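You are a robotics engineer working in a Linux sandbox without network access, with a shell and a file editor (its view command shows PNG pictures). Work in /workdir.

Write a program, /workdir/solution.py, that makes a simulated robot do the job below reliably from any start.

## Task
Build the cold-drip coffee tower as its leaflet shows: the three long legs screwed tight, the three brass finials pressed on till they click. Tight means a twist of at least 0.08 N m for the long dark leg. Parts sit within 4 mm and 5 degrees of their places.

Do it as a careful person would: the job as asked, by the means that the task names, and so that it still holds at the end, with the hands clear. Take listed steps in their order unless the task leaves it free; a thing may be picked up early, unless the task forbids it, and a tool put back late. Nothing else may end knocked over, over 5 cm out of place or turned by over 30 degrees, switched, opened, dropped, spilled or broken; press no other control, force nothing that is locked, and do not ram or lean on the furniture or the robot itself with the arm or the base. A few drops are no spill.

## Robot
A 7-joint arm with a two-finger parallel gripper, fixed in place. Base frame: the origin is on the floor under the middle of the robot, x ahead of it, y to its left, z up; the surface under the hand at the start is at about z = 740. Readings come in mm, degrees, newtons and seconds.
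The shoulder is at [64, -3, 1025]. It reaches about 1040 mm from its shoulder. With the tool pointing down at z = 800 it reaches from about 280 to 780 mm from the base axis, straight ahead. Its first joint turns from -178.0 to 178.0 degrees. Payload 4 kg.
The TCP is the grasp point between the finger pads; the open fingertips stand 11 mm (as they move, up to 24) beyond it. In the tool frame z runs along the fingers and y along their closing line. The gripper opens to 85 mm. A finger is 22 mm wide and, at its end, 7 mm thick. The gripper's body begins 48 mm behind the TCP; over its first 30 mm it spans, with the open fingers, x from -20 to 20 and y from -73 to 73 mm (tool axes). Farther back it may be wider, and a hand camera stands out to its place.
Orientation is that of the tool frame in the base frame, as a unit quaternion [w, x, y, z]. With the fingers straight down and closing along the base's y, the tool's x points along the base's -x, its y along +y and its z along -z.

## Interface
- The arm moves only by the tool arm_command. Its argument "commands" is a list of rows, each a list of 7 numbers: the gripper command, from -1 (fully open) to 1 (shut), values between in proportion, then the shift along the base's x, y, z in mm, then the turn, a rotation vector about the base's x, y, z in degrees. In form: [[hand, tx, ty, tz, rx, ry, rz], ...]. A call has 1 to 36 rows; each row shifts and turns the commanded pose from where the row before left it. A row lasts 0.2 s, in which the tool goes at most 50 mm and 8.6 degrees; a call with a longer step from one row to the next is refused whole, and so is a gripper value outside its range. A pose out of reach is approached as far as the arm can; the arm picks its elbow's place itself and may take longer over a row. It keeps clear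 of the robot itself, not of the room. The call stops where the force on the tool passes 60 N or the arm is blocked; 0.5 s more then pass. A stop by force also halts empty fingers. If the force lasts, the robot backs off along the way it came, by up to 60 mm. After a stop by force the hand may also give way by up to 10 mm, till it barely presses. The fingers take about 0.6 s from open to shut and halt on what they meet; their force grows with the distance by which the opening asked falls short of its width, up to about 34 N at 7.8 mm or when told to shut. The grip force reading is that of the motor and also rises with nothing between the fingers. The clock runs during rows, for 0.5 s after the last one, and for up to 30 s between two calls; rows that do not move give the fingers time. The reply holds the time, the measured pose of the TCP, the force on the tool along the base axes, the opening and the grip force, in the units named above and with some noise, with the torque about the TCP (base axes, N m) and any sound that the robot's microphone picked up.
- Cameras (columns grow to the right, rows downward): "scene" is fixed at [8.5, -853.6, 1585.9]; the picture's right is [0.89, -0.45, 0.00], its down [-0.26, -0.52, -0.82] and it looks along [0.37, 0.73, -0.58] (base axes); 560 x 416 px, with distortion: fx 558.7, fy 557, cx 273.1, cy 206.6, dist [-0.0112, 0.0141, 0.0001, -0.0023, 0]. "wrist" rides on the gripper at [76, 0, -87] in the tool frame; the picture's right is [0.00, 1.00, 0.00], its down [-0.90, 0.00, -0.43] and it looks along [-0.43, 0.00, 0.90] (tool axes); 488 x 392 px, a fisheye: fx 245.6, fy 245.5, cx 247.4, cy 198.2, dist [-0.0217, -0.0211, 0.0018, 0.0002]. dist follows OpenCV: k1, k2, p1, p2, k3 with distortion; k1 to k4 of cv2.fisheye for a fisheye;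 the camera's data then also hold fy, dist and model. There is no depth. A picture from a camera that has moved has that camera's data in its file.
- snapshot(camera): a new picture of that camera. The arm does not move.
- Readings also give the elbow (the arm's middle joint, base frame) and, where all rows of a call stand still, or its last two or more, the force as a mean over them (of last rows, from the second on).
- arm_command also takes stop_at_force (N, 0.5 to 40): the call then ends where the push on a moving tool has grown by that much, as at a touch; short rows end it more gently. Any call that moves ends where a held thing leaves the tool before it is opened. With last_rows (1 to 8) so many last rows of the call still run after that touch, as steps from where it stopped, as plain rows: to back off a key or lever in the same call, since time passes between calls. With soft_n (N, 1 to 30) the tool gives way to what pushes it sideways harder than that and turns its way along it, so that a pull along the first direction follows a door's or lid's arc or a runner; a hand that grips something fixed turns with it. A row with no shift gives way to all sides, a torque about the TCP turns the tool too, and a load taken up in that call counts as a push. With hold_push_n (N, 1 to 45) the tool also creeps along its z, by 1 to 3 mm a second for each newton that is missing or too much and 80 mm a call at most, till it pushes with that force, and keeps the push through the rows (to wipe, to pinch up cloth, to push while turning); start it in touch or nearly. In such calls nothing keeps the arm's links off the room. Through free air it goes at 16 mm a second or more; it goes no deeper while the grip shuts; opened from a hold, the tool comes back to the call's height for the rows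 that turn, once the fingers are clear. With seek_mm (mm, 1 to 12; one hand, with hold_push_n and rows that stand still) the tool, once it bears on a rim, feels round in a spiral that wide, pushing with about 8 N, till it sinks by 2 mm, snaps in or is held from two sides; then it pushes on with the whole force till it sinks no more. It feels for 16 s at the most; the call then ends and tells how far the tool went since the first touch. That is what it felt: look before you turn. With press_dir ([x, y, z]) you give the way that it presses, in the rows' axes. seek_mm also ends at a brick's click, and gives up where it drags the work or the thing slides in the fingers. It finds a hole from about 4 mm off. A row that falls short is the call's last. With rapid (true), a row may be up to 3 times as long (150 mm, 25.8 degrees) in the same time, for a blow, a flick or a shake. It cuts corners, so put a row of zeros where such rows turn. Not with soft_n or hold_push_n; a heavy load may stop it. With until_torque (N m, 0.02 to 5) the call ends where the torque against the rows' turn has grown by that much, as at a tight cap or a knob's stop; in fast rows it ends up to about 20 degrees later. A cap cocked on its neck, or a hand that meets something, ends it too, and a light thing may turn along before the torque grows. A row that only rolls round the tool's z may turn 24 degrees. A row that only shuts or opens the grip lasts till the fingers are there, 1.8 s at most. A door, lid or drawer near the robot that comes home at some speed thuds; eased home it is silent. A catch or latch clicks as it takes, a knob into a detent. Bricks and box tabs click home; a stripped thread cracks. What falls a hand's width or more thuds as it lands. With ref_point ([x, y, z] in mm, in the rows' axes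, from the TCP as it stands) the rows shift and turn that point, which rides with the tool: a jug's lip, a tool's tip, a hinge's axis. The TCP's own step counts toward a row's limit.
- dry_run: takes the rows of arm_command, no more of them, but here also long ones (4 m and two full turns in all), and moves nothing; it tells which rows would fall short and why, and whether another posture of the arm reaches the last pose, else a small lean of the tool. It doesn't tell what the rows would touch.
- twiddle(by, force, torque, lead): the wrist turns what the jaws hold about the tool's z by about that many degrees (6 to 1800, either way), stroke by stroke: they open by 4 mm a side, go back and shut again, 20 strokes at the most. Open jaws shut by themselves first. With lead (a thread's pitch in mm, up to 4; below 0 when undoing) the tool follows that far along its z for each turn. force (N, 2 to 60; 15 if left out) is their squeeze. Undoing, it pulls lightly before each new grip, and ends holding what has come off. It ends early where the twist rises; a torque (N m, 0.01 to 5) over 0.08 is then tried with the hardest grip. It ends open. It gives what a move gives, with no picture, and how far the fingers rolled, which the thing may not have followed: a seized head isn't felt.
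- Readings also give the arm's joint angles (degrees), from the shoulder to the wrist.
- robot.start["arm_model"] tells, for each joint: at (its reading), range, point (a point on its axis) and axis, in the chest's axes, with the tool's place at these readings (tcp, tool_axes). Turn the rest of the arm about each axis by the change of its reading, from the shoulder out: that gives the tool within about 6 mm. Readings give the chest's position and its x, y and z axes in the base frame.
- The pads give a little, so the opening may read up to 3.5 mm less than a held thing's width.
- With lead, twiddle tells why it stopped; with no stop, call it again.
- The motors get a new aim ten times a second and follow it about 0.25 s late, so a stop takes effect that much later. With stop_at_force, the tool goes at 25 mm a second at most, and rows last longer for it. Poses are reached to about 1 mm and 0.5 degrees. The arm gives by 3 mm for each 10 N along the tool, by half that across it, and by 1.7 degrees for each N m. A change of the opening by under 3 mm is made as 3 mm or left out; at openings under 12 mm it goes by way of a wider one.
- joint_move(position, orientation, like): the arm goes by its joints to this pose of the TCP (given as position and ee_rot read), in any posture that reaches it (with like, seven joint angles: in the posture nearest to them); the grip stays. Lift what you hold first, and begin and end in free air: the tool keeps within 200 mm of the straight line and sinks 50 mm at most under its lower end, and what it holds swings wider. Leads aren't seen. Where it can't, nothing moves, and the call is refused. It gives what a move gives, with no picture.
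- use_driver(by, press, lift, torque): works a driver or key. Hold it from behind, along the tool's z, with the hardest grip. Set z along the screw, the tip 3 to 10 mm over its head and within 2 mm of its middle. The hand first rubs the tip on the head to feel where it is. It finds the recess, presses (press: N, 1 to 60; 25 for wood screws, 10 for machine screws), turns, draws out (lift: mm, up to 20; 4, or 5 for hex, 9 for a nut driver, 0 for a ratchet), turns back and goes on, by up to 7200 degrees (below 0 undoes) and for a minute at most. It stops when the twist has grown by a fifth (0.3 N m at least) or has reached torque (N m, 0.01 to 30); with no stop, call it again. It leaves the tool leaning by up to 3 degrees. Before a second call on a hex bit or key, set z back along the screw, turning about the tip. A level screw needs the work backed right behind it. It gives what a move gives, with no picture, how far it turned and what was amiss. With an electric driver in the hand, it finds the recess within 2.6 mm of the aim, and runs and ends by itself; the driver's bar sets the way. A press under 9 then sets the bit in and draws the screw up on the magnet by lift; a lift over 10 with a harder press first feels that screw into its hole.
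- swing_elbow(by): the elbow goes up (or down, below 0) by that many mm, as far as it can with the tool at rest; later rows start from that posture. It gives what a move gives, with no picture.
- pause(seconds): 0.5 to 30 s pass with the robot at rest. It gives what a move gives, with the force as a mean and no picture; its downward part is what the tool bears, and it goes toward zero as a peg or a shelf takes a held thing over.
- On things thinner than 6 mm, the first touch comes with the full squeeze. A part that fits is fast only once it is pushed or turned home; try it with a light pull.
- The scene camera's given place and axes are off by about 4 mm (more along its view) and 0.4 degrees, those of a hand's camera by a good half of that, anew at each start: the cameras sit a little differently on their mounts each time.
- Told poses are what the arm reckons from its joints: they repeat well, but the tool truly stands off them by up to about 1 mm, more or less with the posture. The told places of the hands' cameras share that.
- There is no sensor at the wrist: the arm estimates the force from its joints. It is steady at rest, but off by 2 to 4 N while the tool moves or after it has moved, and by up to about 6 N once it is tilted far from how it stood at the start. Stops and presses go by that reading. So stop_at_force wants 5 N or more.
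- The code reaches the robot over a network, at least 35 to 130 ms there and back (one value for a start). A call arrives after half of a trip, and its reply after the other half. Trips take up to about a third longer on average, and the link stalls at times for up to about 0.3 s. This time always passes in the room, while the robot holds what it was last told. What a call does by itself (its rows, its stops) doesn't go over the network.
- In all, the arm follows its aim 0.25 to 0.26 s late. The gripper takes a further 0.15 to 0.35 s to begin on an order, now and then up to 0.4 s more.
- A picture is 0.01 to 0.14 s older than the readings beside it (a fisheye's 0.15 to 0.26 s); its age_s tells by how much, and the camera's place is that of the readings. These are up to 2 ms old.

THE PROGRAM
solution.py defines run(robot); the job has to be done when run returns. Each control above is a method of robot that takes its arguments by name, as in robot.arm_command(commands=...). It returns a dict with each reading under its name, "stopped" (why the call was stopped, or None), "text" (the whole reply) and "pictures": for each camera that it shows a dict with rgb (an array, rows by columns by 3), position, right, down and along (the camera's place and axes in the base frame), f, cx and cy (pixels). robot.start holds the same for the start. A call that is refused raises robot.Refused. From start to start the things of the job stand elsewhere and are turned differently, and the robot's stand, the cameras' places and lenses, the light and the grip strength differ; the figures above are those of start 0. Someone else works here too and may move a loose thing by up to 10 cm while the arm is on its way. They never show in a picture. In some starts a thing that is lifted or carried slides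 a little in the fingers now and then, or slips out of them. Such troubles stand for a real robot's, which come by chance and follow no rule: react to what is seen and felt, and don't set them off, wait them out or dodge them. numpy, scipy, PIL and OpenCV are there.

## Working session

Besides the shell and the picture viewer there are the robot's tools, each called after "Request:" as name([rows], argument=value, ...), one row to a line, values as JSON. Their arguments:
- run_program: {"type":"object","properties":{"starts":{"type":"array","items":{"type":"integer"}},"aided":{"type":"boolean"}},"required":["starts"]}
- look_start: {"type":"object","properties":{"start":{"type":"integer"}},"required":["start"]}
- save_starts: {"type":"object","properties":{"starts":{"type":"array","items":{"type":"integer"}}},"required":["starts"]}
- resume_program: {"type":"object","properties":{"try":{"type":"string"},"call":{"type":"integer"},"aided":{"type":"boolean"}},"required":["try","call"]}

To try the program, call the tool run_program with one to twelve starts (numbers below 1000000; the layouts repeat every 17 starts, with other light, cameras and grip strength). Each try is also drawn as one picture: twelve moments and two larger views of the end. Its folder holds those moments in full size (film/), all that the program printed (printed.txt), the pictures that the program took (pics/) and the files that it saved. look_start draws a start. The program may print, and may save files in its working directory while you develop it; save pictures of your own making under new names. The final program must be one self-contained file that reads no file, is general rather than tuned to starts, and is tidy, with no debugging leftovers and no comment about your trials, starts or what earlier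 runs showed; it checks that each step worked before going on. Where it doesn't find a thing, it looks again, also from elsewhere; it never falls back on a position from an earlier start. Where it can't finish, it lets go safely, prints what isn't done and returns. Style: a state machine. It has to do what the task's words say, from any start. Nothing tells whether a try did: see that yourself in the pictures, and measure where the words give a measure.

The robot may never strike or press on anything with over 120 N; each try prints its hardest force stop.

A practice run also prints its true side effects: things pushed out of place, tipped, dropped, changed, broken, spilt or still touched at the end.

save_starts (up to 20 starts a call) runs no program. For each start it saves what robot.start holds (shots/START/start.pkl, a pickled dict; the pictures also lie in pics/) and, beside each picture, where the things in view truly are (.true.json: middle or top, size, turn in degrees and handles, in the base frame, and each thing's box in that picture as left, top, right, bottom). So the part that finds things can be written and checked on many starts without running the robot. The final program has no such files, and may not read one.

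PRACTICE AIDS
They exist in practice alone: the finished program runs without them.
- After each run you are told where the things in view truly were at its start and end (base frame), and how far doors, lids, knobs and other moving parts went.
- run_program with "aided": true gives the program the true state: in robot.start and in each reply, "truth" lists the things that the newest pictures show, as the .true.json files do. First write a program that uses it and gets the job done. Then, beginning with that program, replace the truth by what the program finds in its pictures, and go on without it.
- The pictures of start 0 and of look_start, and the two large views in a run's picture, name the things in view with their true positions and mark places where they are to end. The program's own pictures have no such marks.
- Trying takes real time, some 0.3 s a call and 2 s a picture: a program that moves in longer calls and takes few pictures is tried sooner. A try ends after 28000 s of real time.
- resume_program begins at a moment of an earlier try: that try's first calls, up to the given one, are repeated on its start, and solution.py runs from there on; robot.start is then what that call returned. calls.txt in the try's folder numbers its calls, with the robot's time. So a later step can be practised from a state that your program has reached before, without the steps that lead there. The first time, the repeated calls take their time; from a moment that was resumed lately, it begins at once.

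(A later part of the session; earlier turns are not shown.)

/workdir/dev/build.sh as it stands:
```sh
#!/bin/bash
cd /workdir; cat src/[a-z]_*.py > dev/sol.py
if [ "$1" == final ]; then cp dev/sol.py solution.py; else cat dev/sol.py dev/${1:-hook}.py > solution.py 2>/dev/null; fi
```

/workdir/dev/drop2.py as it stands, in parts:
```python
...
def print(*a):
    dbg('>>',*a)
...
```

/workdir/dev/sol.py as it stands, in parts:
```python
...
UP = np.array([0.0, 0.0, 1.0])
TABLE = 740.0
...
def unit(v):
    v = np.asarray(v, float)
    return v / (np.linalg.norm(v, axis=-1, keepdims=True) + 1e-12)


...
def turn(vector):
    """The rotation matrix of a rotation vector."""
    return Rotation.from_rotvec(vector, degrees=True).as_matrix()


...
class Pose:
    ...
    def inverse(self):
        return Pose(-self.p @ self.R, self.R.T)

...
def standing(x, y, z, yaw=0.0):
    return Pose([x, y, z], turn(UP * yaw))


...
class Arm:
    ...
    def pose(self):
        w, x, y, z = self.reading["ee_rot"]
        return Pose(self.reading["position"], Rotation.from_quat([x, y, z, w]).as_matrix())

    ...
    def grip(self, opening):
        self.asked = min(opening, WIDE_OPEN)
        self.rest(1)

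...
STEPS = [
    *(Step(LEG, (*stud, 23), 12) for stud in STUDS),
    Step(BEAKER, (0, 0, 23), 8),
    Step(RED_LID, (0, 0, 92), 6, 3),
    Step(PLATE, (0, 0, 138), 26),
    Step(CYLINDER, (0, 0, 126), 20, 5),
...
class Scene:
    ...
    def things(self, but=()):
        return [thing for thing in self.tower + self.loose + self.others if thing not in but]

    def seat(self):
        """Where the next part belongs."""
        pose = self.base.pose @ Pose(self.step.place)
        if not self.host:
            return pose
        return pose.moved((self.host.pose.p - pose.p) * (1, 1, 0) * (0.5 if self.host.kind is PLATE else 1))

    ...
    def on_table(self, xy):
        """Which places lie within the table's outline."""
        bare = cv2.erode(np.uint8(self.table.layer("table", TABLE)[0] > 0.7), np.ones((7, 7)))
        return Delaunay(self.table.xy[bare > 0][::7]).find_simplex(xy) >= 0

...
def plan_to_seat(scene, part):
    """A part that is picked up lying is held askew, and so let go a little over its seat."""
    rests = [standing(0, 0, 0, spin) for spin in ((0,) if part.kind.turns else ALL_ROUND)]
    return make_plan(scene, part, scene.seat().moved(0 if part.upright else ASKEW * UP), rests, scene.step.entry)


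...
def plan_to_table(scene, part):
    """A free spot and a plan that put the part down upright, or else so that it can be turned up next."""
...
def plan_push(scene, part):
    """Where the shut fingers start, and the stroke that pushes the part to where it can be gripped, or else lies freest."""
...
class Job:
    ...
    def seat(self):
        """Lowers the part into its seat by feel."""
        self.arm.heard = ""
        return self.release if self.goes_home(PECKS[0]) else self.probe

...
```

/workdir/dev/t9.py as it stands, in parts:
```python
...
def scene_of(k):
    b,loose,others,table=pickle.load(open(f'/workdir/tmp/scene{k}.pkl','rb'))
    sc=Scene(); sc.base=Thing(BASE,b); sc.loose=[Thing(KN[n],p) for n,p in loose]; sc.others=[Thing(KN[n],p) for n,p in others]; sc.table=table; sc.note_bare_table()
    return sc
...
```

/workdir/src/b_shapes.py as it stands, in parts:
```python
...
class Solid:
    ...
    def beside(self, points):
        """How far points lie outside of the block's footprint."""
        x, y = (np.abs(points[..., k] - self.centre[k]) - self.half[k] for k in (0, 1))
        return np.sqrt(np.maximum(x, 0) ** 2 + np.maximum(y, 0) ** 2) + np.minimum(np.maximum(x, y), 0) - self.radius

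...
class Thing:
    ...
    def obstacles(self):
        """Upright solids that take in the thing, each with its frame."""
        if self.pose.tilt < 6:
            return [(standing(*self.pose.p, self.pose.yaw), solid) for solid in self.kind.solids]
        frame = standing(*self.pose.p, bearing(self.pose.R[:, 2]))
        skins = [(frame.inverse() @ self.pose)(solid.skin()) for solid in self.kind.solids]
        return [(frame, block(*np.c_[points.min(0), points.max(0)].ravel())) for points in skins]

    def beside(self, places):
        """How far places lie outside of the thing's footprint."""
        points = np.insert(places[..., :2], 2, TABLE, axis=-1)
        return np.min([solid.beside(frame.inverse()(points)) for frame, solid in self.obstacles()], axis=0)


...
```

View /workdir/tmp/a.png

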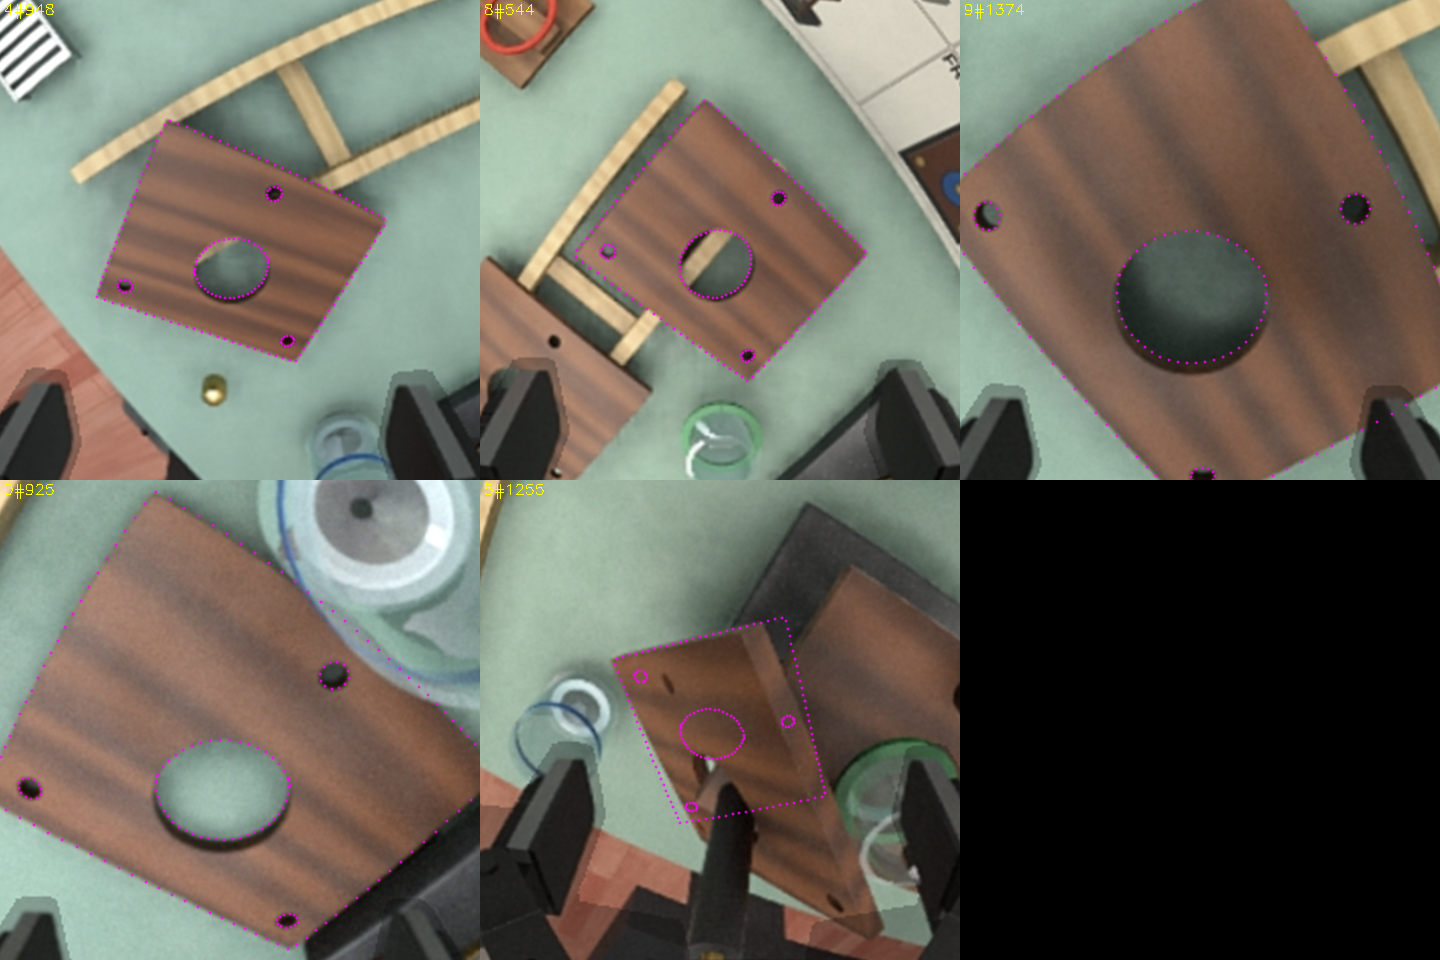

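```bash
cd /workdir/dev; cat t9.py; sed -n 1,80p t30.py
```

```text
# plan feasibility on saved scenes
from lab import *
import pickle,sol
def scene_of(k):
    b,loose,others,table=pickle.load(open(f'/workdir/tmp/scene{k}.pkl','rb'))
    sc=Scene(); sc.base=Thing(BASE,b); sc.loose=[Thing(KN[n],p) for n,p in loose]; sc.others=[Thing(KN[n],p) for n,p in others]; sc.table=table; sc.note_bare_table()
    return sc
class FakeArm:
    def __init__(s): s.pose=aloft(400,0); s.opening=85
    def follow(s,poses,pace=0): s.pose=poses[-1]
class FakeRobot: start={}; Refused=Trouble
lean_of=lambda T:np.degrees(np.arcsin(T.R[2,0]))
if __name__=='__main__':
  for k in map(int,sys.argv[1:]):
    t0=time.time(); sc=scene_of(k); s=f'{k}:'
    job=Job(FakeRobot()); job.arm=FakeArm(); job.scene=sc; job.picture=lambda:None
    def look(tag,*a,**kw):
        global s
        try: job.look_at(*a,**kw)
        except Trouble as e: s+=f' !{tag}'
    for t in sc.loose:
        if t.kind is not LEG and boxed_in(sc,t):
            try: spot,p=plan_to_table(sc,t); t.pose=spot; s+=f' [early {t.kind.name[:7]}]'
            except (Trouble,TypeError): s+=' [early NONE]'
    for i,st in enumerate(STEPS):
        c=[t for t in sc.loose if t.kind is st.kind]; seat=sc.seat()
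        if not c: s+=f' [{i} missing]'; sc.built.append(Thing(st.kind,seat)); continue
        part=min(c,key=lambda t:np.linalg.norm(t.pose.p-seat.p))
        job.arm.opening=85
        look(f'look{i}',part.middle,230+st.kind.height/2,through=[part])
        p=plan_to_seat(sc,part)
        if p is None:
            try:
                spot,p=plan_to_table(sc,part); s+=f' [{i} relay {lean_of(part.pose@p.tool):.0f}]'; part.pose=(spot@p.rest).at_height(TABLE); p=plan_to_seat(sc,part)
            except (Trouble,AttributeError): p=None
        if p is None: s+=f' [{i} NONE]'
        else:
            T=part.pose@p.tool; lean=lean_of(T)
            if abs(lean)>1 or p.grip.cost: s+=f' {i}:{lean:.0f}'+('*' if p.grip.cost else '')
            job.part=part; job.hold=p.tool.inverse(); job.plan=p; job.arm.opening=p.grip.width; job.arm.pose=T.moved(20*UP)
            try:
                if st.kind is PLATE:
                    aside = -165 * unit(sc.base.pose.R @ np.multiply(p.grip.middle, (1, 1, 0)))
                    L=[q for q in [job.tool_at_goal(st.entry+a).moved(aside) for a in range(70,20,-10)] if slack(q.p,q.R)>4 and job.way_to(q)]; s+=f' L{len(L)}'; L and job.travel(L[0])
                job.travel(job.tool_at_goal(st.entry+HEADROOM))
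            except Trouble: s+=f' !carry{i}'
            if not job.find_shelf(): s+=f' !shelf{i}'
            job.hold=None
        part.pose=seat; job.arm.opening=85
        for tn in (-45,45): look(f'check{i}',part.pose((0,0,part.kind.height)),180,tn,[part])
        sc.loose.remove(part); sc.built.append(part)
    print(s,f'{time.time()-t0:.0f}s',flush=True)
# recovery feasibility: a part lies at a random place along its way
from t9 import *
import random
def case(k,i,seed):
    rng=np.random.default_rng(seed+1000*k+17*i); sc=scene_of(k)
    for j,st in enumerate(STEPS[:i+1]):
        c=[t for t in sc.loose if t.kind is st.kind]; seat=sc.seat()
        if not c:
            if j==i: return None,None
            sc.built.append(Thing(st.kind,seat)); continue
        part=min(c,key=lambda t:np.linalg.norm(t.pose.p-seat.p))
        if j<i: part.pose=seat; sc.loose.remove(part); sc.built.append(part)
    kind=part.kind; a=part.pose.p.copy()
    if not TILTS[kind]: return None,None
    for _ in range(200):
        xy=(a+(seat.p-a)*rng.uniform(0,1))[:2]+rng.normal(0,55,2)
        tilt=TILTS[kind][0] if rng.random()<.85 else rng.choice(TILTS[kind])
        part.pose=kind.resting(tilt,rng.uniform(0,360),TABLE).moved((*xy,0))
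        if overlap(part,sc.things(but=[part]))==0 and sc.room(part.skin[:,:2],but=[part]).min()>0 and sc.on_table(part.skin[:,:2]).all(): return sc,part
    return None,None
def recover(sc,part):
    log=''; cl=[]
    for n in range(8):
        if part.upright: return log+' OK'
        if part.kind is VALVE and sc.step.kind is VALVE and plan_to_seat(sc,part): return log+' seat OK'
        spot,p=plan_to_table(sc,part)
        if p: part.pose=spot@p.rest; part.straighten(); log+=f' t{part.pose.tilt:.0f}'
        if p and abs(part.pose.tilt-TOPPLING)<1 and part.kind in (RED_LID,BLUE_LID): return log+' OK'
        if p: continue
        r=plan_push(sc,part)
        if r: part.pose=part.pose.moved(r[1]-8*unit(r[1])); log+=' push'; continue
        d={t:t.beside(part.skin).min() for t in sc.loose if t is not part and t not in cl}
        for t in sorted(d,key=d.get):
            s,p=plan_to_table(sc,t) if d[t]<110 else (None,None)
            if p: t.pose=s@p.rest; log+=' mv'; cl.append(t); break
        else: return log+' FAIL'
    return log+' LOOP'
if __name__=='__main__':
    for k,i,seed in eval(sys.argv[1]):
            sc,part=case(k,i,seed)
            if not sc: continue
            t0=time.time(); m=part.middle; h=bearing(part.pose.R[:,2]); tl=part.pose.tilt
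            print(k,i,seed,part.kind.name[:8],np.round(m[:2]).astype(int),round(tl),round(h),recover(sc,part),f'{time.time()-t0:.0f}s',flush=True)
```

```bash
cd /workdir/dev; sed -i 's/sc.table=table; sc.note_bare_table()/sc.table=table; sc.note_rest(); sc.note_bare_table()/' t9.py; (python t9.py 0 1 2 3 4 5 6 7 8 > /tmp/a.txt 2>&1 &  python t9.py 9 10 11 12 13 14 15 16 > /tmp/b.txt 2>&1; wait); cat /tmp/a.txt /tmp/b.txt
```

```text
Traceback (most recent call last):
  File "/workdir/dev/t9.py", line 47, in <module>
    if not job.find_shelf(): s+=f' !shelf{i}'
           ~~~~~~~~~~~~~~^^
  File "/workdir/dev/sol.py", line 1588, in find_shelf
    return self.origin @ self.plan.rest.inverse()
           ~~~~~~~~~~~~^~~~~~~~~~~~~~~~~~~~~~~~~~
TypeError: unsupported operand type(s) for @: 'NoneType' and 'Pose'
Traceback (most recent call last):
  File "/workdir/dev/t9.py", line 47, in <module>
    if not job.find_shelf(): s+=f' !shelf{i}'
           ~~~~~~~~~~~~~~^^
  File "/workdir/dev/sol.py", line 1588, in find_shelf
    return self.origin @ self.plan.rest.inverse()
           ~~~~~~~~~~~~^~~~~~~~~~~~~~~~~~~~~~~~~~
TypeError: unsupported operand type(s) for @: 'NoneType' and 'Pose'
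```

```bash
cd /workdir/dev; sed -i "s/            if not job.find_shelf(): s+=f' !shelf{i}'/            job.origin=part.pose\n            if np.linalg.norm((job.find_shelf()@p.rest).p-part.pose.p)<0.01: s+=f' !shelf{i}'/" t9.py; (python t9.py 0 1 2 3 4 5 6 7 8 > /tmp/a.txt 2>&1 &  python t9.py 9 10 11 12 13 14 15 16 > /tmp/b.txt 2>&1; wait); cat /tmp/a.txt /tmp/b.txt
```

```text
0: 3:-8 4:-15 5:8 L5 !shelf5 L5 !shelf11 12:-8 13:-8 14:-8 23s
1: 3:-8 4:-15 L5 !shelf5 6:8 L5 !shelf11 12:-15 13:-8 17:8 25s
2: 3:-8 4:-15 L5 !shelf5 L5 !shelf11 17:8 22s
3: [early brass f] 3:-8 4:-15 5:15 L5 !shelf5 8:8 L0 !shelf11 12:15 14:15 16:8 17:15 24s
4: 3:-8 4:-15 L5 !shelf5 7:8 L5 !shelf11 12:-15 13:-8 16:-8 24s
5: 3:-8 4:-15 L5 !shelf5 L5 !shelf11 13:-22 14:-8 17:8 27s
6: 3:-8 4:-15 L5 !shelf5 L5 !shelf11 12:-15 13:-8 17:8 25s
7: 3:-8 4:-8 L5 !shelf5 L5 !shelf11 14:-8 16:-8 23s
8: 3:-8 4:15 5:8 L5 !shelf5 L5 !shelf11 12:-15 17:8 26s
9: [early brass f] 0:8 [3 relay 15] 3:-8 !shelf3 4:-8 5:22 L5 !shelf5 6:-8 7:15 8:8 L0 !shelf11 12:15 13:-8 !shelf14 15:8 16:8 17:15 27s
10: 1:8 2:8 3:-8 4:22 L5 !shelf5 7:15 L5 !shelf11 17:15 21s
11: 3:-8 4:15 L5 !shelf5 11:8 L5 !shelf11 12:-15 13:-8 14:-8 17:8 22s
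12: 3:-8 4:-8 5:15 L5 !shelf5 8:8 L0 !shelf11 12:22 15:8 16:8 17:15 23s
13: 3:-8 4:-15 L5 !shelf5 L5 !shelf11 13:-15 17:8 27s
14: 3:-8 4:-15 L5 !shelf5 7:22 L5 !shelf11 17:8 25s
15: 3:-8 4:-15 5:8 L5 !shelf5 L5 !shelf11 13:-8 17:15 22s
16: 3:-8 4:-15 5:22 L5 !shelf5 L5 !shelf11 12:-8 13:-8 14:8 17:8 22s
```

```bash
cd /workdir/dev; cat > t35.py <<'E'
# plates that lie tilted on the rest: can they be taken?
from t9 import *
def settle(sc,part,xy,yaw,rng):
    # drop quasi-statically: minimise the height of the middle over tilts
    G=np.stack(np.meshgrid(np.linspace(-49.8,73,32),np.linspace(-74.9,74.9,39)),-1).reshape(-1,2); G=G[np.hypot(*G.T)>24]; G=np.c_[G,0*G[:,0]]
    best=None; obs=[(f,s) for t in sc.things(but=[part]) for f,s in t.obstacles()]
    P=standing(*xy,0,yaw)(G-(11.6,0,0)); H=np.full(len(P),TABLE)
    for f,s in obs:
        H=np.where(s.beside(f.inverse()(P))<0,np.maximum(H,f.p[2]+s.high),H)
    if H.max()>770: return None
    from scipy.optimize import linprog
    d=P[:,:2]-xy; r=linprog([1,0,0],A_ub=-np.c_[np.ones(len(d)),d],b_ub=-H,bounds=[(None,None)]*3)
    z,a,b=r.x; n=unit([-a,-b,1]); R=turn(unit(np.cross(UP,n))*np.degrees(np.arccos(n[2])))
    return Pose((*xy,z),R)@standing(0,0,0,yaw)@standing(-11.6,0,0)
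ok=tot=0
for k in map(int,sys.argv[1:]):
  for i in (5,11):
    for seed in range(4):
        rng=np.random.default_rng(seed+1000*k+17*i); sc=scene_of(k)
        for j,st in enumerate(STEPS[:i+1]):
            c=[t for t in sc.loose if t.kind is st.kind]; seat=sc.seat()
            if not c: sc.built.append(Thing(st.kind,seat)); continue
            part=min(c,key=lambda t:np.linalg.norm(t.pose.p-seat.p))
            if j<i: part.pose=seat; sc.loose.remove(part); sc.built.append(part)
        a=part.pose.p.copy(); y0=part.pose.yaw
        for _ in range(100):
            xy=(a+(seat.p-a)*rng.uniform(0,1))[:2]+rng.normal(0,25,2)
            p=settle(sc,part,xy,y0+rng.normal(0,25)+(180 if rng.random()<.2 else 0),rng)
            if p and sc.on_table(xy[None])[0]: break
        part.pose=p; t0=time.time(); log=''
        for n in range(4):
            pl=plan_to_seat(sc,part)
            if pl: log+=f' seat {pl.grip.middle} d{pl.grip.depth}'; ok+=1; break
            spot,pl=plan_to_table(sc,part)
            if pl: part.pose=spot@pl.rest; log+=' table'; continue
            r=plan_push(sc,part)
            if r: part.pose=settle(sc,part,part.pose((11.6,0,0))[:2]+r[1][:2]-8*unit(r[1])[:2],part.pose.yaw,rng) or part.pose; log+=' push'; continue
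            log+=' FAIL'; break
        tot+=1; print(k,i,seed,np.round(xy),f'tilt {p.tilt:.0f} yaw {p.yaw:.0f}',log,f'{time.time()-t0:.0f}s',flush=True)
print(ok,tot)
E
(python t35.py 0 2 4 8 > /tmp/a.txt 2>&1 &  python t35.py 9 10 11 14 > /tmp/b.txt 2>&1; wait); cat /tmp/a.txt /tmp/b.txt
```

```text
0 5 0 [541. 457.] tilt 0 yaw -5  seat (0, 48.2, 4) d8 1s
0 5 1 [531. 467.] tilt 0 yaw 4  seat (0, 48.2, 4) d8 1s
0 5 2 [561. 486.] tilt 0 yaw -176  seat (0, -48.2, 4) d8 2s
0 5 3 [542. 466.] tilt 0 yaw 163  seat (0, 48.2, 4) d8 1s
0 11 0 [450. 390.] tilt 8 yaw -13  seat (0, -48.2, 4) d8 1s
0 11 1 [353. 444.] tilt 13 yaw 41  seat (0, 48.2, 4) d8 1s
0 11 2 [429. 339.] tilt 7 yaw 166  seat (-35.6, 0, 5) d4.3 2s
0 11 3 [407. 435.] tilt 0 yaw 27  seat (0, -48.2, 4) d3 2s
2 5 0 [521. 493.] tilt 0 yaw 34  seat (0, 48.2, 4) d3 2s
2 5 1 [463. 512.] tilt 0 yaw -12  seat (0, -48.2, 4) d8 0s
2 5 2 [466. 365.] tilt 7 yaw -24  seat (-35.6, 0, 5) d4.3 1s
2 5 3 [471. 390.] tilt 7 yaw 4  seat (-35.6, 0, 5) d4.3 0s
2 11 0 [293. 505.] tilt 0 yaw -10  seat (0, 48.2, 4) d8 0s
2 11 1 [357. 505.] tilt 0 yaw 41  seat (0, -48.2, 4) d8 0s
2 11 2 [342. 506.] tilt 0 yaw 48  seat (0, -48.2, 4) d8 0s
2 11 3 [307. 476.] tilt 0 yaw 4  seat (0, 48.2, 4) d8 2s
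4 5 0 [488. 360.] tilt 0 yaw -4  seat (-35.6, 0, 5) d4.3 0s
4 5 1 [520. 330.] tilt 9 yaw -64  seat (0, 48.2, 4) d8 1s
4 5 2 [501. 368.] tilt 7 yaw -26  seat (0, 48.2, 4) d8 1s
4 5 3 [535. 542.] tilt 0 yaw 2  seat (0, 48.2, 4) d8 2s
4 11 0 [375. 511.] tilt 0 yaw 4  seat (-35.6, 0, 5) d4.3 2s
4 11 1 [391. 450.] tilt 8 yaw 33  seat (0, -48.2, 4) d8 0s
4 11 2 [398. 479.] tilt 10 yaw 157  seat (0, 48.2, 4) d8 1s
4 11 3 [401. 433.] tilt 7 yaw 29  seat (0, -48.2, 4) d8 0s
8 5 0 [ 714. -100.] tilt 11 yaw -47  seat (0, 48.2, 4) d8 1s
8 5 1 [790. -42.] tilt 10 yaw -17  seat (0, -48.2, 4) d3 0s
8 5 2 [765. -84.] tilt 12 yaw -83  seat (0, -48.2, 4) d8 0s
8 5 3 [811.  -9.] tilt 0 yaw -15  seat (0, -48.2, 4) d3 1s
8 11 0 [654.   9.] tilt 1 yaw -61  seat (0, -48.2, 4) d8 1s
8 11 1 [638.   4.] tilt 6 yaw -105  seat (0, -48.2, 4) d8 1s
8 11 2 [656. 147.] tilt 0 yaw 132  seat (0, 48.2, 4) d8 1s
8 11 3 [632.  76.] tilt 9 yaw 144  seat (0, -48.2, 4) d8 1s
32 32
9 5 0 [695. 469.] tilt 0 yaw 6  seat (0, -48.2, 4) d3 1s
9 5 1 [704. 361.] tilt 11 yaw -8  push push push push 46s
9 5 2 [711. 486.] tilt 0 yaw 138  seat (-35.6, 0, 5) d4.3 1s
9 5 3 [647. 494.] tilt 3 yaw 29  seat (0, -48.2, 4) d8 1s
9 11 0 [597. 368.] tilt 8 yaw -18  seat (0, -48.2, 4) d8 1s
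9 11 1 [585. 415.] tilt 7 yaw -152  seat (0, 48.2, 4) d8 0s
9 11 2 [566. 459.] tilt 9 yaw -45  seat (-35.6, 0, 5) d4.3 2s
9 11 3 [572. 446.] tilt 8 yaw -49  seat (0, 48.2, 4) d3 2s
10 5 0 [652. 243.] tilt 8 yaw -30  seat (-35.6, 0, 5) d4.3 0s
10 5 1 [613. 260.] tilt 7 yaw -17  seat (-35.6, 0, 5) d4.3 0s
10 5 2 [638. 341.] tilt 9 yaw 159  seat (0, -48.2, 4) d8 0s
10 5 3 [660. 342.] tilt 9 yaw 11  seat (0, -48.2, 4) d3 1s
10 11 0 [544. 263.] tilt 0 yaw 143  seat (0, -48.2, 4) d3 1s
10 11 1 [498. 387.] tilt 10 yaw -165  seat (0, 48.2, 4) d8 1s
10 11 2 [489. 359.] tilt 8 yaw 32  seat (0, -48.2, 4) d8 0s
10 11 3 [440. 447.] tilt 13 yaw -18  seat (0, 48.2, 4) d8 0s
11 5 0 [640.  91.] tilt 12 yaw -37  seat (0, -48.2, 4) d3 1s
11 5 1 [614.  27.] tilt 11 yaw -68  seat (0, -48.2, 4) d8 0s
11 5 2 [685.  68.] tilt 12 yaw -45  seat (0, -48.2, 4) d3 2s
11 5 3 [625.  12.] tilt 12 yaw -6  seat (-35.6, 0, 5) d4.3 0s
11 11 0 [786.  -0.] tilt 0 yaw -27  seat (0, -48.2, 4) d8 0s
11 11 1 [760. -58.] tilt 7 yaw -59  seat (-35.6, 0, 5) d4.3 1s
11 11 2 [716. -33.] tilt 8 yaw -45  seat (-35.6, 0, 5) d4.3 1s
11 11 3 [803. -10.] tilt 0 yaw -13  seat (0, -48.2, 4) d8 0s
14 5 0 [597. 316.] tilt 9 yaw -19  seat (0, -48.2, 4) d8 0s
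14 5 1 [581. 323.] tilt 10 yaw -10  seat (0, -48.2, 4) d3 1s
14 5 2 [644. 384.] tilt 0 yaw -0  seat (0, -48.2, 4) d8 0s
14 5 3 [614. 310.] tilt 8 yaw 152  seat (0, 48.2, 4) d8 1s
14 11 0 [473. 390.] tilt 0 yaw -33  seat (0, 48.2, 4) d8 0s
14 11 1 [472. 380.] tilt 0 yaw -25  seat (0, -48.2, 4) d8 0s
14 11 2 [507. 368.] tilt 0 yaw -16  seat (0, 48.2, 4) d8 0s
14 11 3 [453. 393.] tilt 0 yaw -17  seat (0, -48.2, 4) d8 0s
31 32
```

```bash
cd /workdir; for d in runs/0*; do [ -f $d/log.txt ] && grep -B6 'left the tool \|slipped out' $d/log.txt | grep -v match | grep 'carry\|left the tool \|slipped\|seat\|put_down' | sed "s|^|${d#runs/} |" | cut -c1-150; done | tail -90
```

```text
015_start1 #413 t=940 [6] carry green flanged cylinder [690.8 248.9 796.4] j [25 58  7 60 -6 54 -3]
015_start1     #417 arm_command {} [689.0, 246.1, 976.2] F [0.6, 0.1, -0.4] o 0.0 ['heard: thud', 'stopped in row 8: the held thing left the tool 
016_start8 #295 t=797 [4] carry red funnel lid [ 614.8 -523.3  769.1] j [-40  68  12  44 -12  54   3]
016_start8     #296 arm_command {} [614.4, -524.1, 790.1] F [0.5, -1.6, -0.4] o 52.4 ['stopped in row 7: the held thing left the tool 
016_start9 #393 t=952 [3] carry red banded beaker [440.3 269.6 812.2] j [36 42  2 91 -2 55 -3]
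016_start9     #395 arm_command {} [440.3, 269.1, 991.6] F [-0.8, 0.0, -0.2] o 53.3 ['heard: thud', 'stopped in row 7: the held thing left the tool 
017_start8 #1082 t=2017 [16] carry blue lid [ 256.1 -405.1  766.2] j [-55  42  14 106 -17  34  19]
017_start8     #1084 arm_command {} [433.1, -328.9, 882.1] F [0.7, -1.3, -0.1] o 54.7 ['stopped in row 20: the held thing left the tool 
017_start9 #80 t=167 [0] carry brass finial [748.6 155.9 766.7] j [ 18  73  24  32 -24  78  -5]
017_start9     #82 arm_command {} [672.7, 80.3, 896.1] F [0.0, 1.5, 0.5] o 13.7 ['heard: thud', 'stopped in row 11: the held thing left the tool 
018_start10 #212 t=432 [0] carry blue banded tank [464.8  20.2 778.7] j [ -24   47    6  136 -105   50    2]
018_start10     #214 arm_command {} [474.7, 36.8, 866.5] F [0.1, -0.6, 1.1] o 55.2 ['stopped in row 6: the held thing left the tool 
018_start10 #775 t=1524 [0] carry short post [596.  -21.9 765.5] j [ -6  49  -6  87   6  44 -75]
018_start10     #777 arm_command {} [470.7, 152.9, 800.3] F [-0.7, 1.0, 1.8] o 13.6 ['heard: thud', 'stopped in row 23: the held thing left the tool 
018_start6     #494 arm_command {} [646.1, -96.7, 983.5] F [-0.7, 0.7, -0.2] o 12.8 ['stopped in row 5: the held thing left the tool 
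019_start11 #147 t=359 [1] carry long leg [ 517.  -367.4  857. ] j [-40  47  -3  70   3  62  52]
019_start11     #149 arm_command {} [519.4, -348.2, 957.6] F [-0.1, -1.1, 4.1] o 11.7 ['stopped in row 4: the held thing left the tool 
019_start6 #951 t=2020 [16] carry blue lid [ 358.1 -256.3  765.8] j [-27  38  19 117 -24  28  19]
019_start6     #953 arm_command {} [374.9, -243.6, 811.4] F [-1.5, 0.3, -1.0] o 55.6 ['stopped in row 5: the held thing left the tool 
019_start7 #761 t=1678 [12] carry brass finial [343.5 213.  766.7] j [ 28  36 -11 124  18  22  21]
019_start7     #763 arm_command {} [343.0, 212.6, 901.3] F [0.1, -1.3, 0.2] o 13.7 ['stopped in row 5: the held thing left the tool 
021_start1 #744 t=1697 [0] carry brass finial [420.3 161.4 767.5] j [ 25  40   7 110 -15  38 -24]
021_start1     #746 arm_command {} [428.8, 214.3, 861.7] F [0.4, 2.1, -1.4] o 7.6 ['stopped in row 8: the held thing left the tool 
024_start4 #504 t=1272 [4] carry red funnel lid [647.6 -53.4 769.2] j [  3  67  22  49 -18  82  14]
024_start4     #506 arm_command {} [621.5, 15.2, 814.9] F [1.0, -1.1, -1.1] o 52.5 ['stopped in row 8: the held thing left the tool 
024_start5 #332 t=915 [3] carry red banded beaker [503.  361.1 812.6] j [36 54 -8 65  7 69  1]
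024_start5     #334 arm_command {} [505.0, 354.3, 938.4] F [-0.3, -1.9, -0.1] o 52.6 ['stopped in row 5: the held thing left the tool 
024_start9 #1132 t=2461 [10] carry short post [558.6  47.2 766.4] j [ -9  60  17  87 -59  74 -28]
024_start9     #1134 arm_command {} [574.0, -160.3, 813.4] F [0.1, 3.3, 1.2] o 12.8 ['stopped in row 36: the held thing left the tool 
```

```bash
cd /workdir/dev; cat hook.py drop2_tail.py > drop2.py; ./build.sh drop2; python -c "import ast;ast.parse(open('/workdir/solution.py').read())"
```

```text
(no output)
```

Request:
run_program(starts=[8,4,1,12,16,3], aided=true)

```text
start 8: the program ran to its end; ended at 4889 s after 2378 calls; force stops 0; side effects: none; picture: runs/025_start8/film.png
truly, at the start (base frame, mm): walnut plate middle [706.0, 111.0, 762.0], turned -133.0 degrees; walnut plate middle [830.0, -5.0, 762.0], turned -133.0 degrees; short black post middle [493.0, -284.0, 806.0], turned -130.0 degrees; short black post middle [458.0, -326.0, 806.0], turned -130.0 degrees; short black post middle [423.0, -369.0, 806.0], turned -130.0 degrees; red banded beaker middle [406.0, -168.0, 777.0], turned -152.0 degrees; red funnel lid middle [616.0, -525.0, 747.0], turned -114.0 degrees; green flanged cylinder middle [660.0, -31.0, 769.0], turned 23.0 degrees; stalked filter disc middle [423.0, -498.0, 775.0], turned 6.0 degrees; blue banded tank middle [471.0, -42.0, 780.0], turned -38.0 degrees; blue tank lid middle [256.0, -405.0, 747.0], turned 131.0 degrees; valve pin middle [309.0, -219.0, 804.0], turned -158.0 degrees; long dark leg middle [547.0, -328.0, 824.0], turned -130.0 degrees; brass finial middle [506.0, -108.0, 750.0], turned -148.0 degrees; long dark leg middle [512.0, -371.0, 824.0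], turned -130.0 degrees; brass finial middle [587.0, -441.0, 750.0], turned 12.0 degrees
truly, at the end (base frame, mm): walnut plate middle [589.0, -171.0, 975.0], turned -135.0 degrees; walnut plate middle [589.0, -171.0, 882.0], turned -135.0 degrees; short black post middle [621.0, -204.0, 938.0], turned -174.0 degrees; short black post middle [513.0, -180.0, 938.0], turned -93.0 degrees; short black post middle [598.0, -96.0, 938.0], turned -98.0 degrees; red banded beaker middle [580.0, -162.0, 800.0], turned -167.0 degrees; red funnel lid middle [580.0, -163.0, 839.0], turned -54.0 degrees; green flanged cylinder middle [580.0, -163.0, 895.0], turned 6.0 degrees; stalked filter disc middle [579.0, -163.0, 905.0], turned 131.0 degrees; blue banded tank middle [581.0, -163.0, 1003.0], turned -53.0 degrees; blue tank lid middle [541.0, -226.0, 770.0], turned 168.0 degrees; valve pin middle [309.0, -219.0, 804.0], turned -158.0 degrees; long dark leg middle [621.0, -204.0, 834.0], turned -166.0 degrees; brass finial middle [598.0, -96.0, 990.0], turned -149.0 degrees; long dark leg middle [513.0, -180.0, 834.0], turned 166.0 degrees; brass finial middle [513.0, -180.0, 990.0], turned 41.0 degrees

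start 4: the program ran to its end; ended at 2865 s after 1371 calls; force stops 0; side effects: none; picture: runs/025_start4/film.png
truly, at the start (base frame, mm): walnut plate middle [385.0, 533.0, 762.0], turned -94.0 degrees; walnut plate middle [555.0, 522.0, 762.0], turned -94.0 degrees; short black post middle [466.0, 57.0, 806.0], turned -87.0 degrees; short black post middle [469.0, 2.0, 806.0], turned -87.0 degrees; short black post middle [472.0, -53.0, 806.0], turned -87.0 degrees; red banded beaker middle [471.0, 349.0, 777.0], turned 24.0 degrees; red funnel lid middle [411.0, -134.0, 747.0], turned 26.0 degrees; green flanged cylinder middle [320.0, 203.0, 769.0], turned 118.0 degrees; stalked filter disc middle [771.0, 9.0, 775.0], turned 43.0 degrees; blue banded tank middle [365.0, 300.0, 780.0], turned 174.0 degrees; blue tank lid middle [298.0, 94.0, 747.0], turned 1.0 degrees; valve pin middle [352.0, -9.0, 804.0], turned -89.0 degrees; long dark leg middle [535.0, 61.0, 824.0], turned -87.0 degrees; brass finial middle [305.0, 396.0, 750.0], turned 29.0 degrees; long dark leg middle [539.0, 6.0, 824.0], turned -87.0 degrees; brass finial middle [309.0, -114.0, 750.0], turned 71.0 degrees
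truly, at the end (base frame, mm): walnut plate middle [488.0, 194.0, 975.0], turned 89.0 degrees; walnut plate middle [488.0, 195.0, 882.0], turned -91.0 degrees; short black post middle [440.0, 135.0, 938.0], turned -137.0 degrees; short black post middle [441.0, 255.0, 938.0], turned -57.0 degrees; red banded beaker middle [476.0, 195.0, 800.0], turned -12.0 degrees; green flanged cylinder middle [477.0, 194.0, 895.0], turned 103.0 degrees; blue banded tank middle [476.0, 194.0, 1003.0], turned 99.0 degrees; blue tank lid middle [477.0, 194.0, 1045.0], turned 14.0 degrees; valve pin middle [477.0, 194.0, 1017.0], turned -59.0 degrees; brass finial middle [441.0, 255.0, 990.0], turned -49.0 degrees; long dark leg middle [440.0, 135.0, 834.0], turned -132.0 degrees; brass finial middle [440.0, 135.0, 990.0], turned 116.0 degrees; long dark leg middle [441.0, 255.0, 834.0], turned -57.0 degrees; brass finial middle [534.0, 194.0, 990.0], turned -68.0 degrees; drip tower base middle [488.0, 195.0, 757.0], turned -90.0 degrees; wooden needle stand middle [352.0, -9.0, 775.0], turned -89.0 degrees

start 1: the program ran to its end; ended at 3274 s after 1544 calls; force stops 0; side effects: none; picture: runs/025_start1/film.png
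truly, at the start (base frame, mm): walnut plate middle [420.0, 397.0, 762.0], turned -88.0 degrees; walnut plate middle [590.0, 403.0, 762.0], turned -88.0 degrees; short black post middle [565.0, -48.0, 806.0], turned -88.0 degrees; short black post middle [567.0, -103.0, 806.0], turned -88.0 degrees; short black post middle [569.0, -158.0, 806.0], turned -88.0 degrees; red banded beaker middle [398.0, 38.0, 777.0], turned 177.0 degrees; red funnel lid middle [337.0, -281.0, 747.0], turned 66.0 degrees; green flanged cylinder middle [693.0, 248.0, 769.0], turned -39.0 degrees; stalked filter disc middle [364.0, -112.0, 775.0], turned -173.0 degrees; blue banded tank middle [394.0, 251.0, 780.0], turned 169.0 degrees; blue tank lid middle [725.0, -128.0, 747.0], turned 26.0 degrees; valve pin middle [454.0, -81.0, 804.0], turned -99.0 degrees; long dark leg middle [634.0, -46.0, 824.0], turned -88.0 degrees; brass finial middle [340.0, 113.0, 750.0], turned -139.0 degrees; long dark leg middle [637.0, -101.0, 824.0], turned -88.0 degrees; brass finial middle [432.0, -223.0, 750.0], turned 161.0 degrees
truly, at the end (base frame, mm): walnut plate middle [420.0, 397.0, 762.0], turned -88.0 degrees; walnut plate middle [549.0, 92.0, 882.0], turned -84.0 degrees; short black post middle [520.0, -275.0, 792.0], turned -58.0 degrees; short black post middle [487.0, -179.0, 792.0], turned -57.0 degrees; short black post middle [569.0, -158.0, 806.0], turned -88.0 degrees; red banded beaker middle [537.0, 91.0, 800.0], turned 154.0 degrees; red funnel lid middle [537.0, 91.0, 839.0], turned 117.0 degrees; green flanged cylinder middle [537.0, 90.0, 895.0], turned -65.0 degrees; stalked filter disc middle [384.0, -382.0, 753.0], turned 149.0 degrees; blue banded tank middle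 [394.0, 251.0, 780.0], turned 169.0 degrees; blue tank lid middle [725.0, -128.0, 747.0], turned 26.0 degrees; valve pin middle [455.0, -81.0, 804.0], turned -99.0 degrees; long dark leg middle [495.0, 146.0, 834.0], turned -63.0 degrees; brass finial middle [340.0, 113.0, 750.0], turned -139.0 degrees; long dark leg middle [594.0, 97.0, 834.0], turned -5.0 degrees; brass finial middle [432.0, -223.0, 750.0], turned 161.0 degrees

start 12: the program ran to its end; ended at 3888 s after 1909 calls; force stops 0; side effects: none; picture: runs/025_start12/film.png
truly, at the start (base frame, mm): walnut plate middle [487.0, 544.0, 762.0], turned -99.0 degrees; walnut plate middle [654.0, 517.0, 762.0], turned -99.0 degrees; short black post middle [658.0, 46.0, 806.0], turned -91.0 degrees; short black post middle [657.0, -9.0, 806.0], turned -91.0 degrees; short black post middle [656.0, -64.0, 806.0], turned -91.0 degrees; red banded beaker middle [716.0, 353.0, 777.0], turned 172.0 degrees; red funnel lid middle [687.0, -216.0, 747.0], turned -84.0 degrees; green flanged cylinder middle [487.0, 132.0, 769.0], turned 10.0 degrees; stalked filter disc middle [580.0, -138.0, 775.0], turned -33.0 degrees; blue banded tank middle [488.0, 302.0, 780.0], turned 53.0 degrees; blue tank lid middle [551.0, -59.0, 747.0], turned -12.0 degrees; valve pin middle [455.0, 16.0, 804.0], turned -71.0 degrees; long dark leg middle [728.0, 45.0, 824.0], turned -91.0 degrees; brass finial middle [415.0, -116.0, 750.0], turned 34.0 degrees; long dark leg middle [727.0, -10.0, 824.0], turned -91.0 degrees; brass finial middle [783.0, 237.0, 750.0], turned -39.0 degrees
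truly, at the end (base frame, mm): walnut plate middle [632.0, 180.0, 976.0], turned -93.0 degrees; walnut plate middle [649.0, 188.0, 882.0], turned -81.0 degrees; short black post middle [589.0, 116.0, 938.0], turned 11.0 degrees; short black post middle [591.0, 241.0, 938.0], turned -73.0 degrees; red banded beaker middle [638.0, 186.0, 800.0], turned 58.0 degrees; red funnel lid middle [637.0, 186.0, 839.0], turned -122.0 degrees; green flanged cylinder middle [643.0, 191.0, 904.0], turned -45.0 degrees; stalked filter disc middle [657.0, 201.0, 897.0], turned -53.0 degrees; blue banded tank middle [781.0, 449.0, 770.0], turned 12.0 degrees; blue tank lid middle [737.0, 326.0, 747.0], turned -125.0 degrees; valve pin middle [565.0, 122.0, 759.0], turned -96.0 degrees; brass finial middle [588.0, 242.0, 991.0], turned 68.0 degrees; long dark leg middle [612.0, 122.0, 834.0], turned -6.0 degrees; brass finial middle [674.0, 177.0, 990.0], turned -93.0 degrees; long dark leg middle [593.0, 241.0, 834.0], turned -41.0 degrees; brass finial middle [581.0, 124.0, 991.0], turned -87.0 degrees

start 16: the program ran to its end; ended at 2678 s after 1295 calls; force stops 0; side effects: filter grid tipped; filter grid on the floor; filter grid was pushed out of place; picture: runs/025_start16/film.png
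truly, at the start (base frame, mm): walnut plate middle [460.0, 587.0, 762.0], turned -101.0 degrees; walnut plate middle [626.0, 553.0, 762.0], turned -101.0 degrees; short black post middle [591.0, 81.0, 806.0], turned -93.0 degrees; short black post middle [589.0, 26.0, 806.0], turned -93.0 degrees; short black post middle [586.0, -29.0, 806.0], turned -93.0 degrees; red banded beaker middle [656.0, 407.0, 777.0], turned -154.0 degrees; red funnel lid middle [426.0, 93.0, 747.0], turned -167.0 degrees; green flanged cylinder middle [421.0, 413.0, 769.0], turned 152.0 degrees; stalked filter disc middle [704.0, 188.0, 775.0], turned 0.0 degrees; blue banded tank middle [379.0, 265.0, 780.0], turned 108.0 degrees; blue tank lid middle [498.0, -117.0, 747.0], turned -133.0 degrees; valve pin middle [443.0, -19.0, 804.0], turned -116.0 degrees; long dark leg middle [661.0, 78.0, 824.0], turned -93.0 degrees; brass finial middle [658.0, 267.0, 750.0], turned 48.0 degrees; long dark leg middle [658.0, 23.0, 824.0], turned -93.0 degrees; brass finial middle [753.0, -96.0, 750.0], turned -24.0 degrees
truly, at the end (base frame, mm): walnut plate middle [535.0, 236.0, 936.0], turned -96.0 degrees; walnut plate middle [537.0, 239.0, 882.0], turned -91.0 degrees; short black post middle [522.0, 14.0, 754.0], turned 80.0 degrees; short black post middle [412.0, 252.0, 749.0], turned -21.0 degrees; short black post middle [337.0, 19.0, 749.0], turned 120.0 degrees; red banded beaker middle [569.0, 201.0, 795.0], turned -156.0 degrees; red funnel lid middle [601.0, 175.0, 792.0], turned -129.0 degrees; green flanged cylinder middle [504.0, 262.0, 915.0], turned 38.0 degrees; stalked filter disc middle [497.0, 271.0, 929.0], turned -7.0 degrees; blue banded tank middle [378.0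, 265.0, 780.0], turned 108.0 degrees; blue tank lid middle [498.0, -117.0, 747.0], turned -133.0 degrees; valve pin middle [443.0, -19.0, 804.0], turned -116.0 degrees; long dark leg middle [584.0, 237.0, 834.0], turned -124.0 degrees; brass finial middle [658.0, 267.0, 750.0], turned 48.0 degrees; long dark leg middle [490.0, 179.0, 834.0], turned -124.0 degrees; brass finial middle [753.0, -96.0, 750.0], turned -24.0 degrees

start 3: the program ran to its end; ended at 1704 s after 588 calls; force stops 0; side effects: none; picture: runs/025_start3/film.png
truly, at the start (base frame, mm): walnut plate middle [462.0, 553.0, 762.0], turned -91.0 degrees; walnut plate middle [632.0, 550.0, 762.0], turned -91.0 degrees; short black post middle [592.0, 135.0, 806.0], turned -84.0 degrees; short black post middle [597.0, 81.0, 806.0], turned -84.0 degrees; short black post middle [603.0, 26.0, 806.0], turned -84.0 degrees; red banded beaker middle [463.0, 424.0, 777.0], turned 179.0 degrees; red funnel lid middle [398.0, -58.0, 747.0], turned -87.0 degrees; green flanged cylinder middle [422.0, 185.0, 769.0], turned -99.0 degrees; stalked filter disc middle [507.0, 64.0, 775.0], turned -122.0 degrees; blue banded tank middle [410.0, 284.0, 780.0], turned 158.0 degrees; blue tank lid middle [682.0, -64.0, 747.0], turned 143.0 degrees; valve pin middle [412.0, 70.0, 804.0], turned -97.0 degrees; long dark leg middle [662.0, 142.0, 824.0], turned -84.0 degrees; brass finial middle [814.0, 160.0, 750.0], turned 113.0 degrees; long dark leg middle [667.0, 88.0, 824.0], turned -84.0 degrees; brass finial middle [748.0, 343.0, 750.0], turned -172.0 degrees
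truly, at the end (base frame, mm): walnut plate middle [462.0, 553.0, 762.0], turned -91.0 degrees; walnut plate middle [632.0, 550.0, 762.0], turned -91.0 degrees; short black post middle [592.0, 135.0, 806.0], turned -84.0 degrees; short black post middle [597.0, 81.0, 806.0], turned -84.0 degrees; short black post middle [603.0, 26.0, 806.0], turned -84.0 degrees; red banded beaker middle [463.0, 424.0, 777.0], turned 179.0 degrees; red funnel lid middle [398.0, -58.0, 747.0], turned -87.0 degrees; green flanged cylinder middle [422.0, 185.0, 769.0], turned -99.0 degrees; stalked filter disc middle [507.0, 64.0, 775.0], turned -122.0 degrees; blue banded tank middle [410.0, 284.0, 780.0], turned 158.0 degrees; blue tank lid middle [682.0, -64.0, 747.0], turned 143.0 degrees; valve pin middle [412.0, 70.0, 804.0], turned -97.0 degrees; long dark leg middle [771.0, 315.0, 749.0], turned 170.0 degrees; brass finial middle [814.0, 160.0, 750.0], turned 113.0 degrees; long dark leg middle [667.0, 87.0, 824.0], turned -84.0 degrees; brass finial middle [748.0, 343.0, 750.0], turned -172.0 degrees
```

```bash
cd /workdir; for s in 8 4 1 12 16 3; do echo "=== $s"; grep -n '^>>\|DROP\|TODO' runs/025_start$s/log.txt | cut -c1-170; done
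```

```text
=== 8
15:TODO [1, 5, 7, 12, 16]
47:DROP 1 long leg from [ 522.  -265.2  870.7] thud
48:>> trouble with part 2: dropped
216:DROP 5 walnut plate from [773.6 -45.1 795.2] 
217:>> trouble with part 6: dropped
288:DROP 7 filter disc from [ 511.2 -380.1  797.9] 
289:>> trouble with part 8: dropped
316:>> trouble with part 8: the arm was stopped on its way: stopped in row 7: the held thing left the tool; the commanded pose is now the measured one
414:>> trouble with part 10: the arm was stopped on its way: stopped in row 7: the held thing left the tool; the commanded pose is now the measured one
431:>> trouble with part 10: the arm was stopped on its way: stopped in row 7: the held thing left the tool; the commanded pose is now the measured one
530:DROP 12 brass finial from [ 555.9 -146.1 1010.9] 
531:>> trouble with part 13: dropped
614:>> trouble with part 15: the brass finial is not where it was
734:DROP 16 blue lid from [ 531.2 -233.9 1074.6] thud
735:>> trouble with part 17: dropped
746:>> trouble with part 17: the hand cannot get at the blue lid
758:>> trouble with part 17: the hand cannot get at the blue lid
770:>> trouble with part 17: the hand cannot get at the blue lid
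782:>> trouble with part 17: the hand cannot get at the blue lid
794:>> trouble with part 17: the hand cannot get at the blue lid
806:>> trouble with part 17: the hand cannot get at the blue lid
818:>> trouble with part 17: the hand cannot get at the blue lid
830:>> trouble with part 17: the hand cannot get at the blue lid
842:>> trouble with part 17: the hand cannot get at the blue lid
854:>> trouble with part 17: the hand cannot get at the blue lid
866:>> trouble with part 17: the hand cannot get at the blue lid
878:>> trouble with part 17: the hand cannot get at the blue lid
880:>> not done: blue lid, valve pin
=== 4
15:TODO [0, 4, 11, 14, 16]
16:DROP 0 long leg from [537.9  84.8 798.1] 
17:>> trouble with part 1: dropped
122:>> trouble with part 4: the arm was stopped on its way: stopped in row 6: the held thing left the tool; the commanded pose is now the measured one
163:DROP 4 red funnel lid from [485.3  63.3 889.8] 
164:>> trouble with part 5: dropped
189:>> trouble with part 5: the red funnel lid is not where it was
395:DROP 11 walnut plate from [ 471.   317.2 1021.9] thud
396:>> trouble with part 12: dropped
512:DROP 14 brass finial from [353.2 358.7 852.1] snapthud
513:>> trouble with part 15: dropped
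591:DROP 16 blue lid from [354.6 122.6 965. ] thud
592:>> trouble with part 17: dropped
666:>> the tower is built
=== 1
15:TODO [0, 7, 11, 14, 15]
16:DROP 0 long leg from [627.3 -19.1 797.7] 
17:>> trouble with part 1: dropped
106:>> trouble with part 2: the long leg is not where it was
331:DROP 7 filter disc from [434.3 -61.4 888.9] thud
332:>> trouble with part 8: dropped
348:>> trouble with part 8: the filter disc is not where it was
361:>> trouble with part 8: the filter disc is not where it was
374:>> trouble with part 8: the filter disc is not where it was
387:>> trouble with part 8: the filter disc is not where it was
400:>> trouble with part 8: the filter disc is not where it was
413:>> trouble with part 8: the filter disc is not where it was
426:>> trouble with part 8: the filter disc is not where it was
439:>> trouble with part 8: the filter disc is not where it was
452:>> trouble with part 8: the filter disc is not where it was
465:>> trouble with part 8: the filter disc is not where it was
478:>> trouble with part 8: the filter disc is not where it was
491:>> trouble with part 8: the filter disc is not where it was
493:>> not done: filter disc, short post, short post, short post, walnut plate, brass finial, brass finial, brass finial, blue banded tank, blue lid, valve pin
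=== 12
15:TODO [0, 3, 9, 14, 17]
16:DROP 0 long leg from [687.9 182.4 805.8] 
17:>> trouble with part 1: dropped
120:DROP 3 red banded beaker from [688.1 288.  795.1] 
121:>> trouble with part 4: dropped
339:DROP 9 short post from [614.3  94.8 918.2] thud
340:>> trouble with part 10: dropped
501:DROP 14 brass finial from [464.  -73.4 788.2] snap
502:>> trouble with part 15: dropped
610:DROP 17 valve pin from [526.6  71.8 911.7] thud
611:>> trouble with part 18: dropped
633:>> trouble with part 18: the hand cannot get at the valve pin
640:>> trouble with part 18: the tower is not to be seen
650:>> trouble with part 18: the tower is not to be seen
660:>> trouble with part 18: the tower is not to be seen
670:>> trouble with part 18: the tower is not to be seen
680:>> trouble with part 18: the tower is not to be seen
689:>> trouble with part 18: the tower is not to be seen
701:>> trouble with part 18: the tower is not to be seen
713:>> trouble with part 18: the tower is not to be seen
725:>> trouble with part 18: the tower is not to be seen
734:>> trouble with part 18: the tower is not to be seen
743:>> trouble with part 18: the tower is not to be seen
745:>> not done: valve pin
=== 16
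15:TODO [2, 6, 11, 13, 16]
76:DROP 2 long leg from [587.4 181.6 812.4] 
77:>> trouble with part 3: dropped
214:DROP 6 green flanged cylinder from [470.7 351.7 936.1] thud
215:>> trouble with part 7: dropped
242:>> trouble with part 7: the arm was stopped on its way: stopped in row 7: the held thing left the tool; the commanded pose is now the measured one
356:>> trouble with part 8: the filter disc is not to be seen in its place
363:>> trouble with part 8: the filter disc is not where it was
391:>> trouble with part 8: the fingers met something on their way to the filter disc
501:DROP 11 walnut plate from [ 525.   380.2 1021.9] thud
502:>> trouble with part 12: dropped
525:>> trouble with part 12: the seat is not to be felt where it should be
528:>> trouble with part 12: there is no free way for the hand
531:>> trouble with part 12: there is no free way for the hand
534:>> trouble with part 12: there is no free way for the hand
537:>> trouble with part 12: there is no free way for the hand
540:>> trouble with part 12: there is no free way for the hand
543:>> trouble with part 12: there is no free way for the hand
546:>> trouble with part 12: there is no free way for the hand
549:>> trouble with part 12: there is no free way for the hand
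552:>> trouble with part 12: there is no free way for the hand
555:>> trouble with part 12: there is no free way for the hand
558:>> trouble with part 12: there is no free way for the hand
561:>> not done: walnut plate, brass finial, brass finial, brass finial, blue banded tank, blue lid, valve pin
=== 3
15:TODO [0, 5, 9, 13, 16]
33:DROP 0 long leg from [657.1 183.9 797.7] 
34:>> trouble with part 1: dropped
323:>> not done: long leg, long leg, long leg, red banded beaker, red funnel lid, walnut plate, green flanged cylinder, filter disc, short post, short post, short post, w
```

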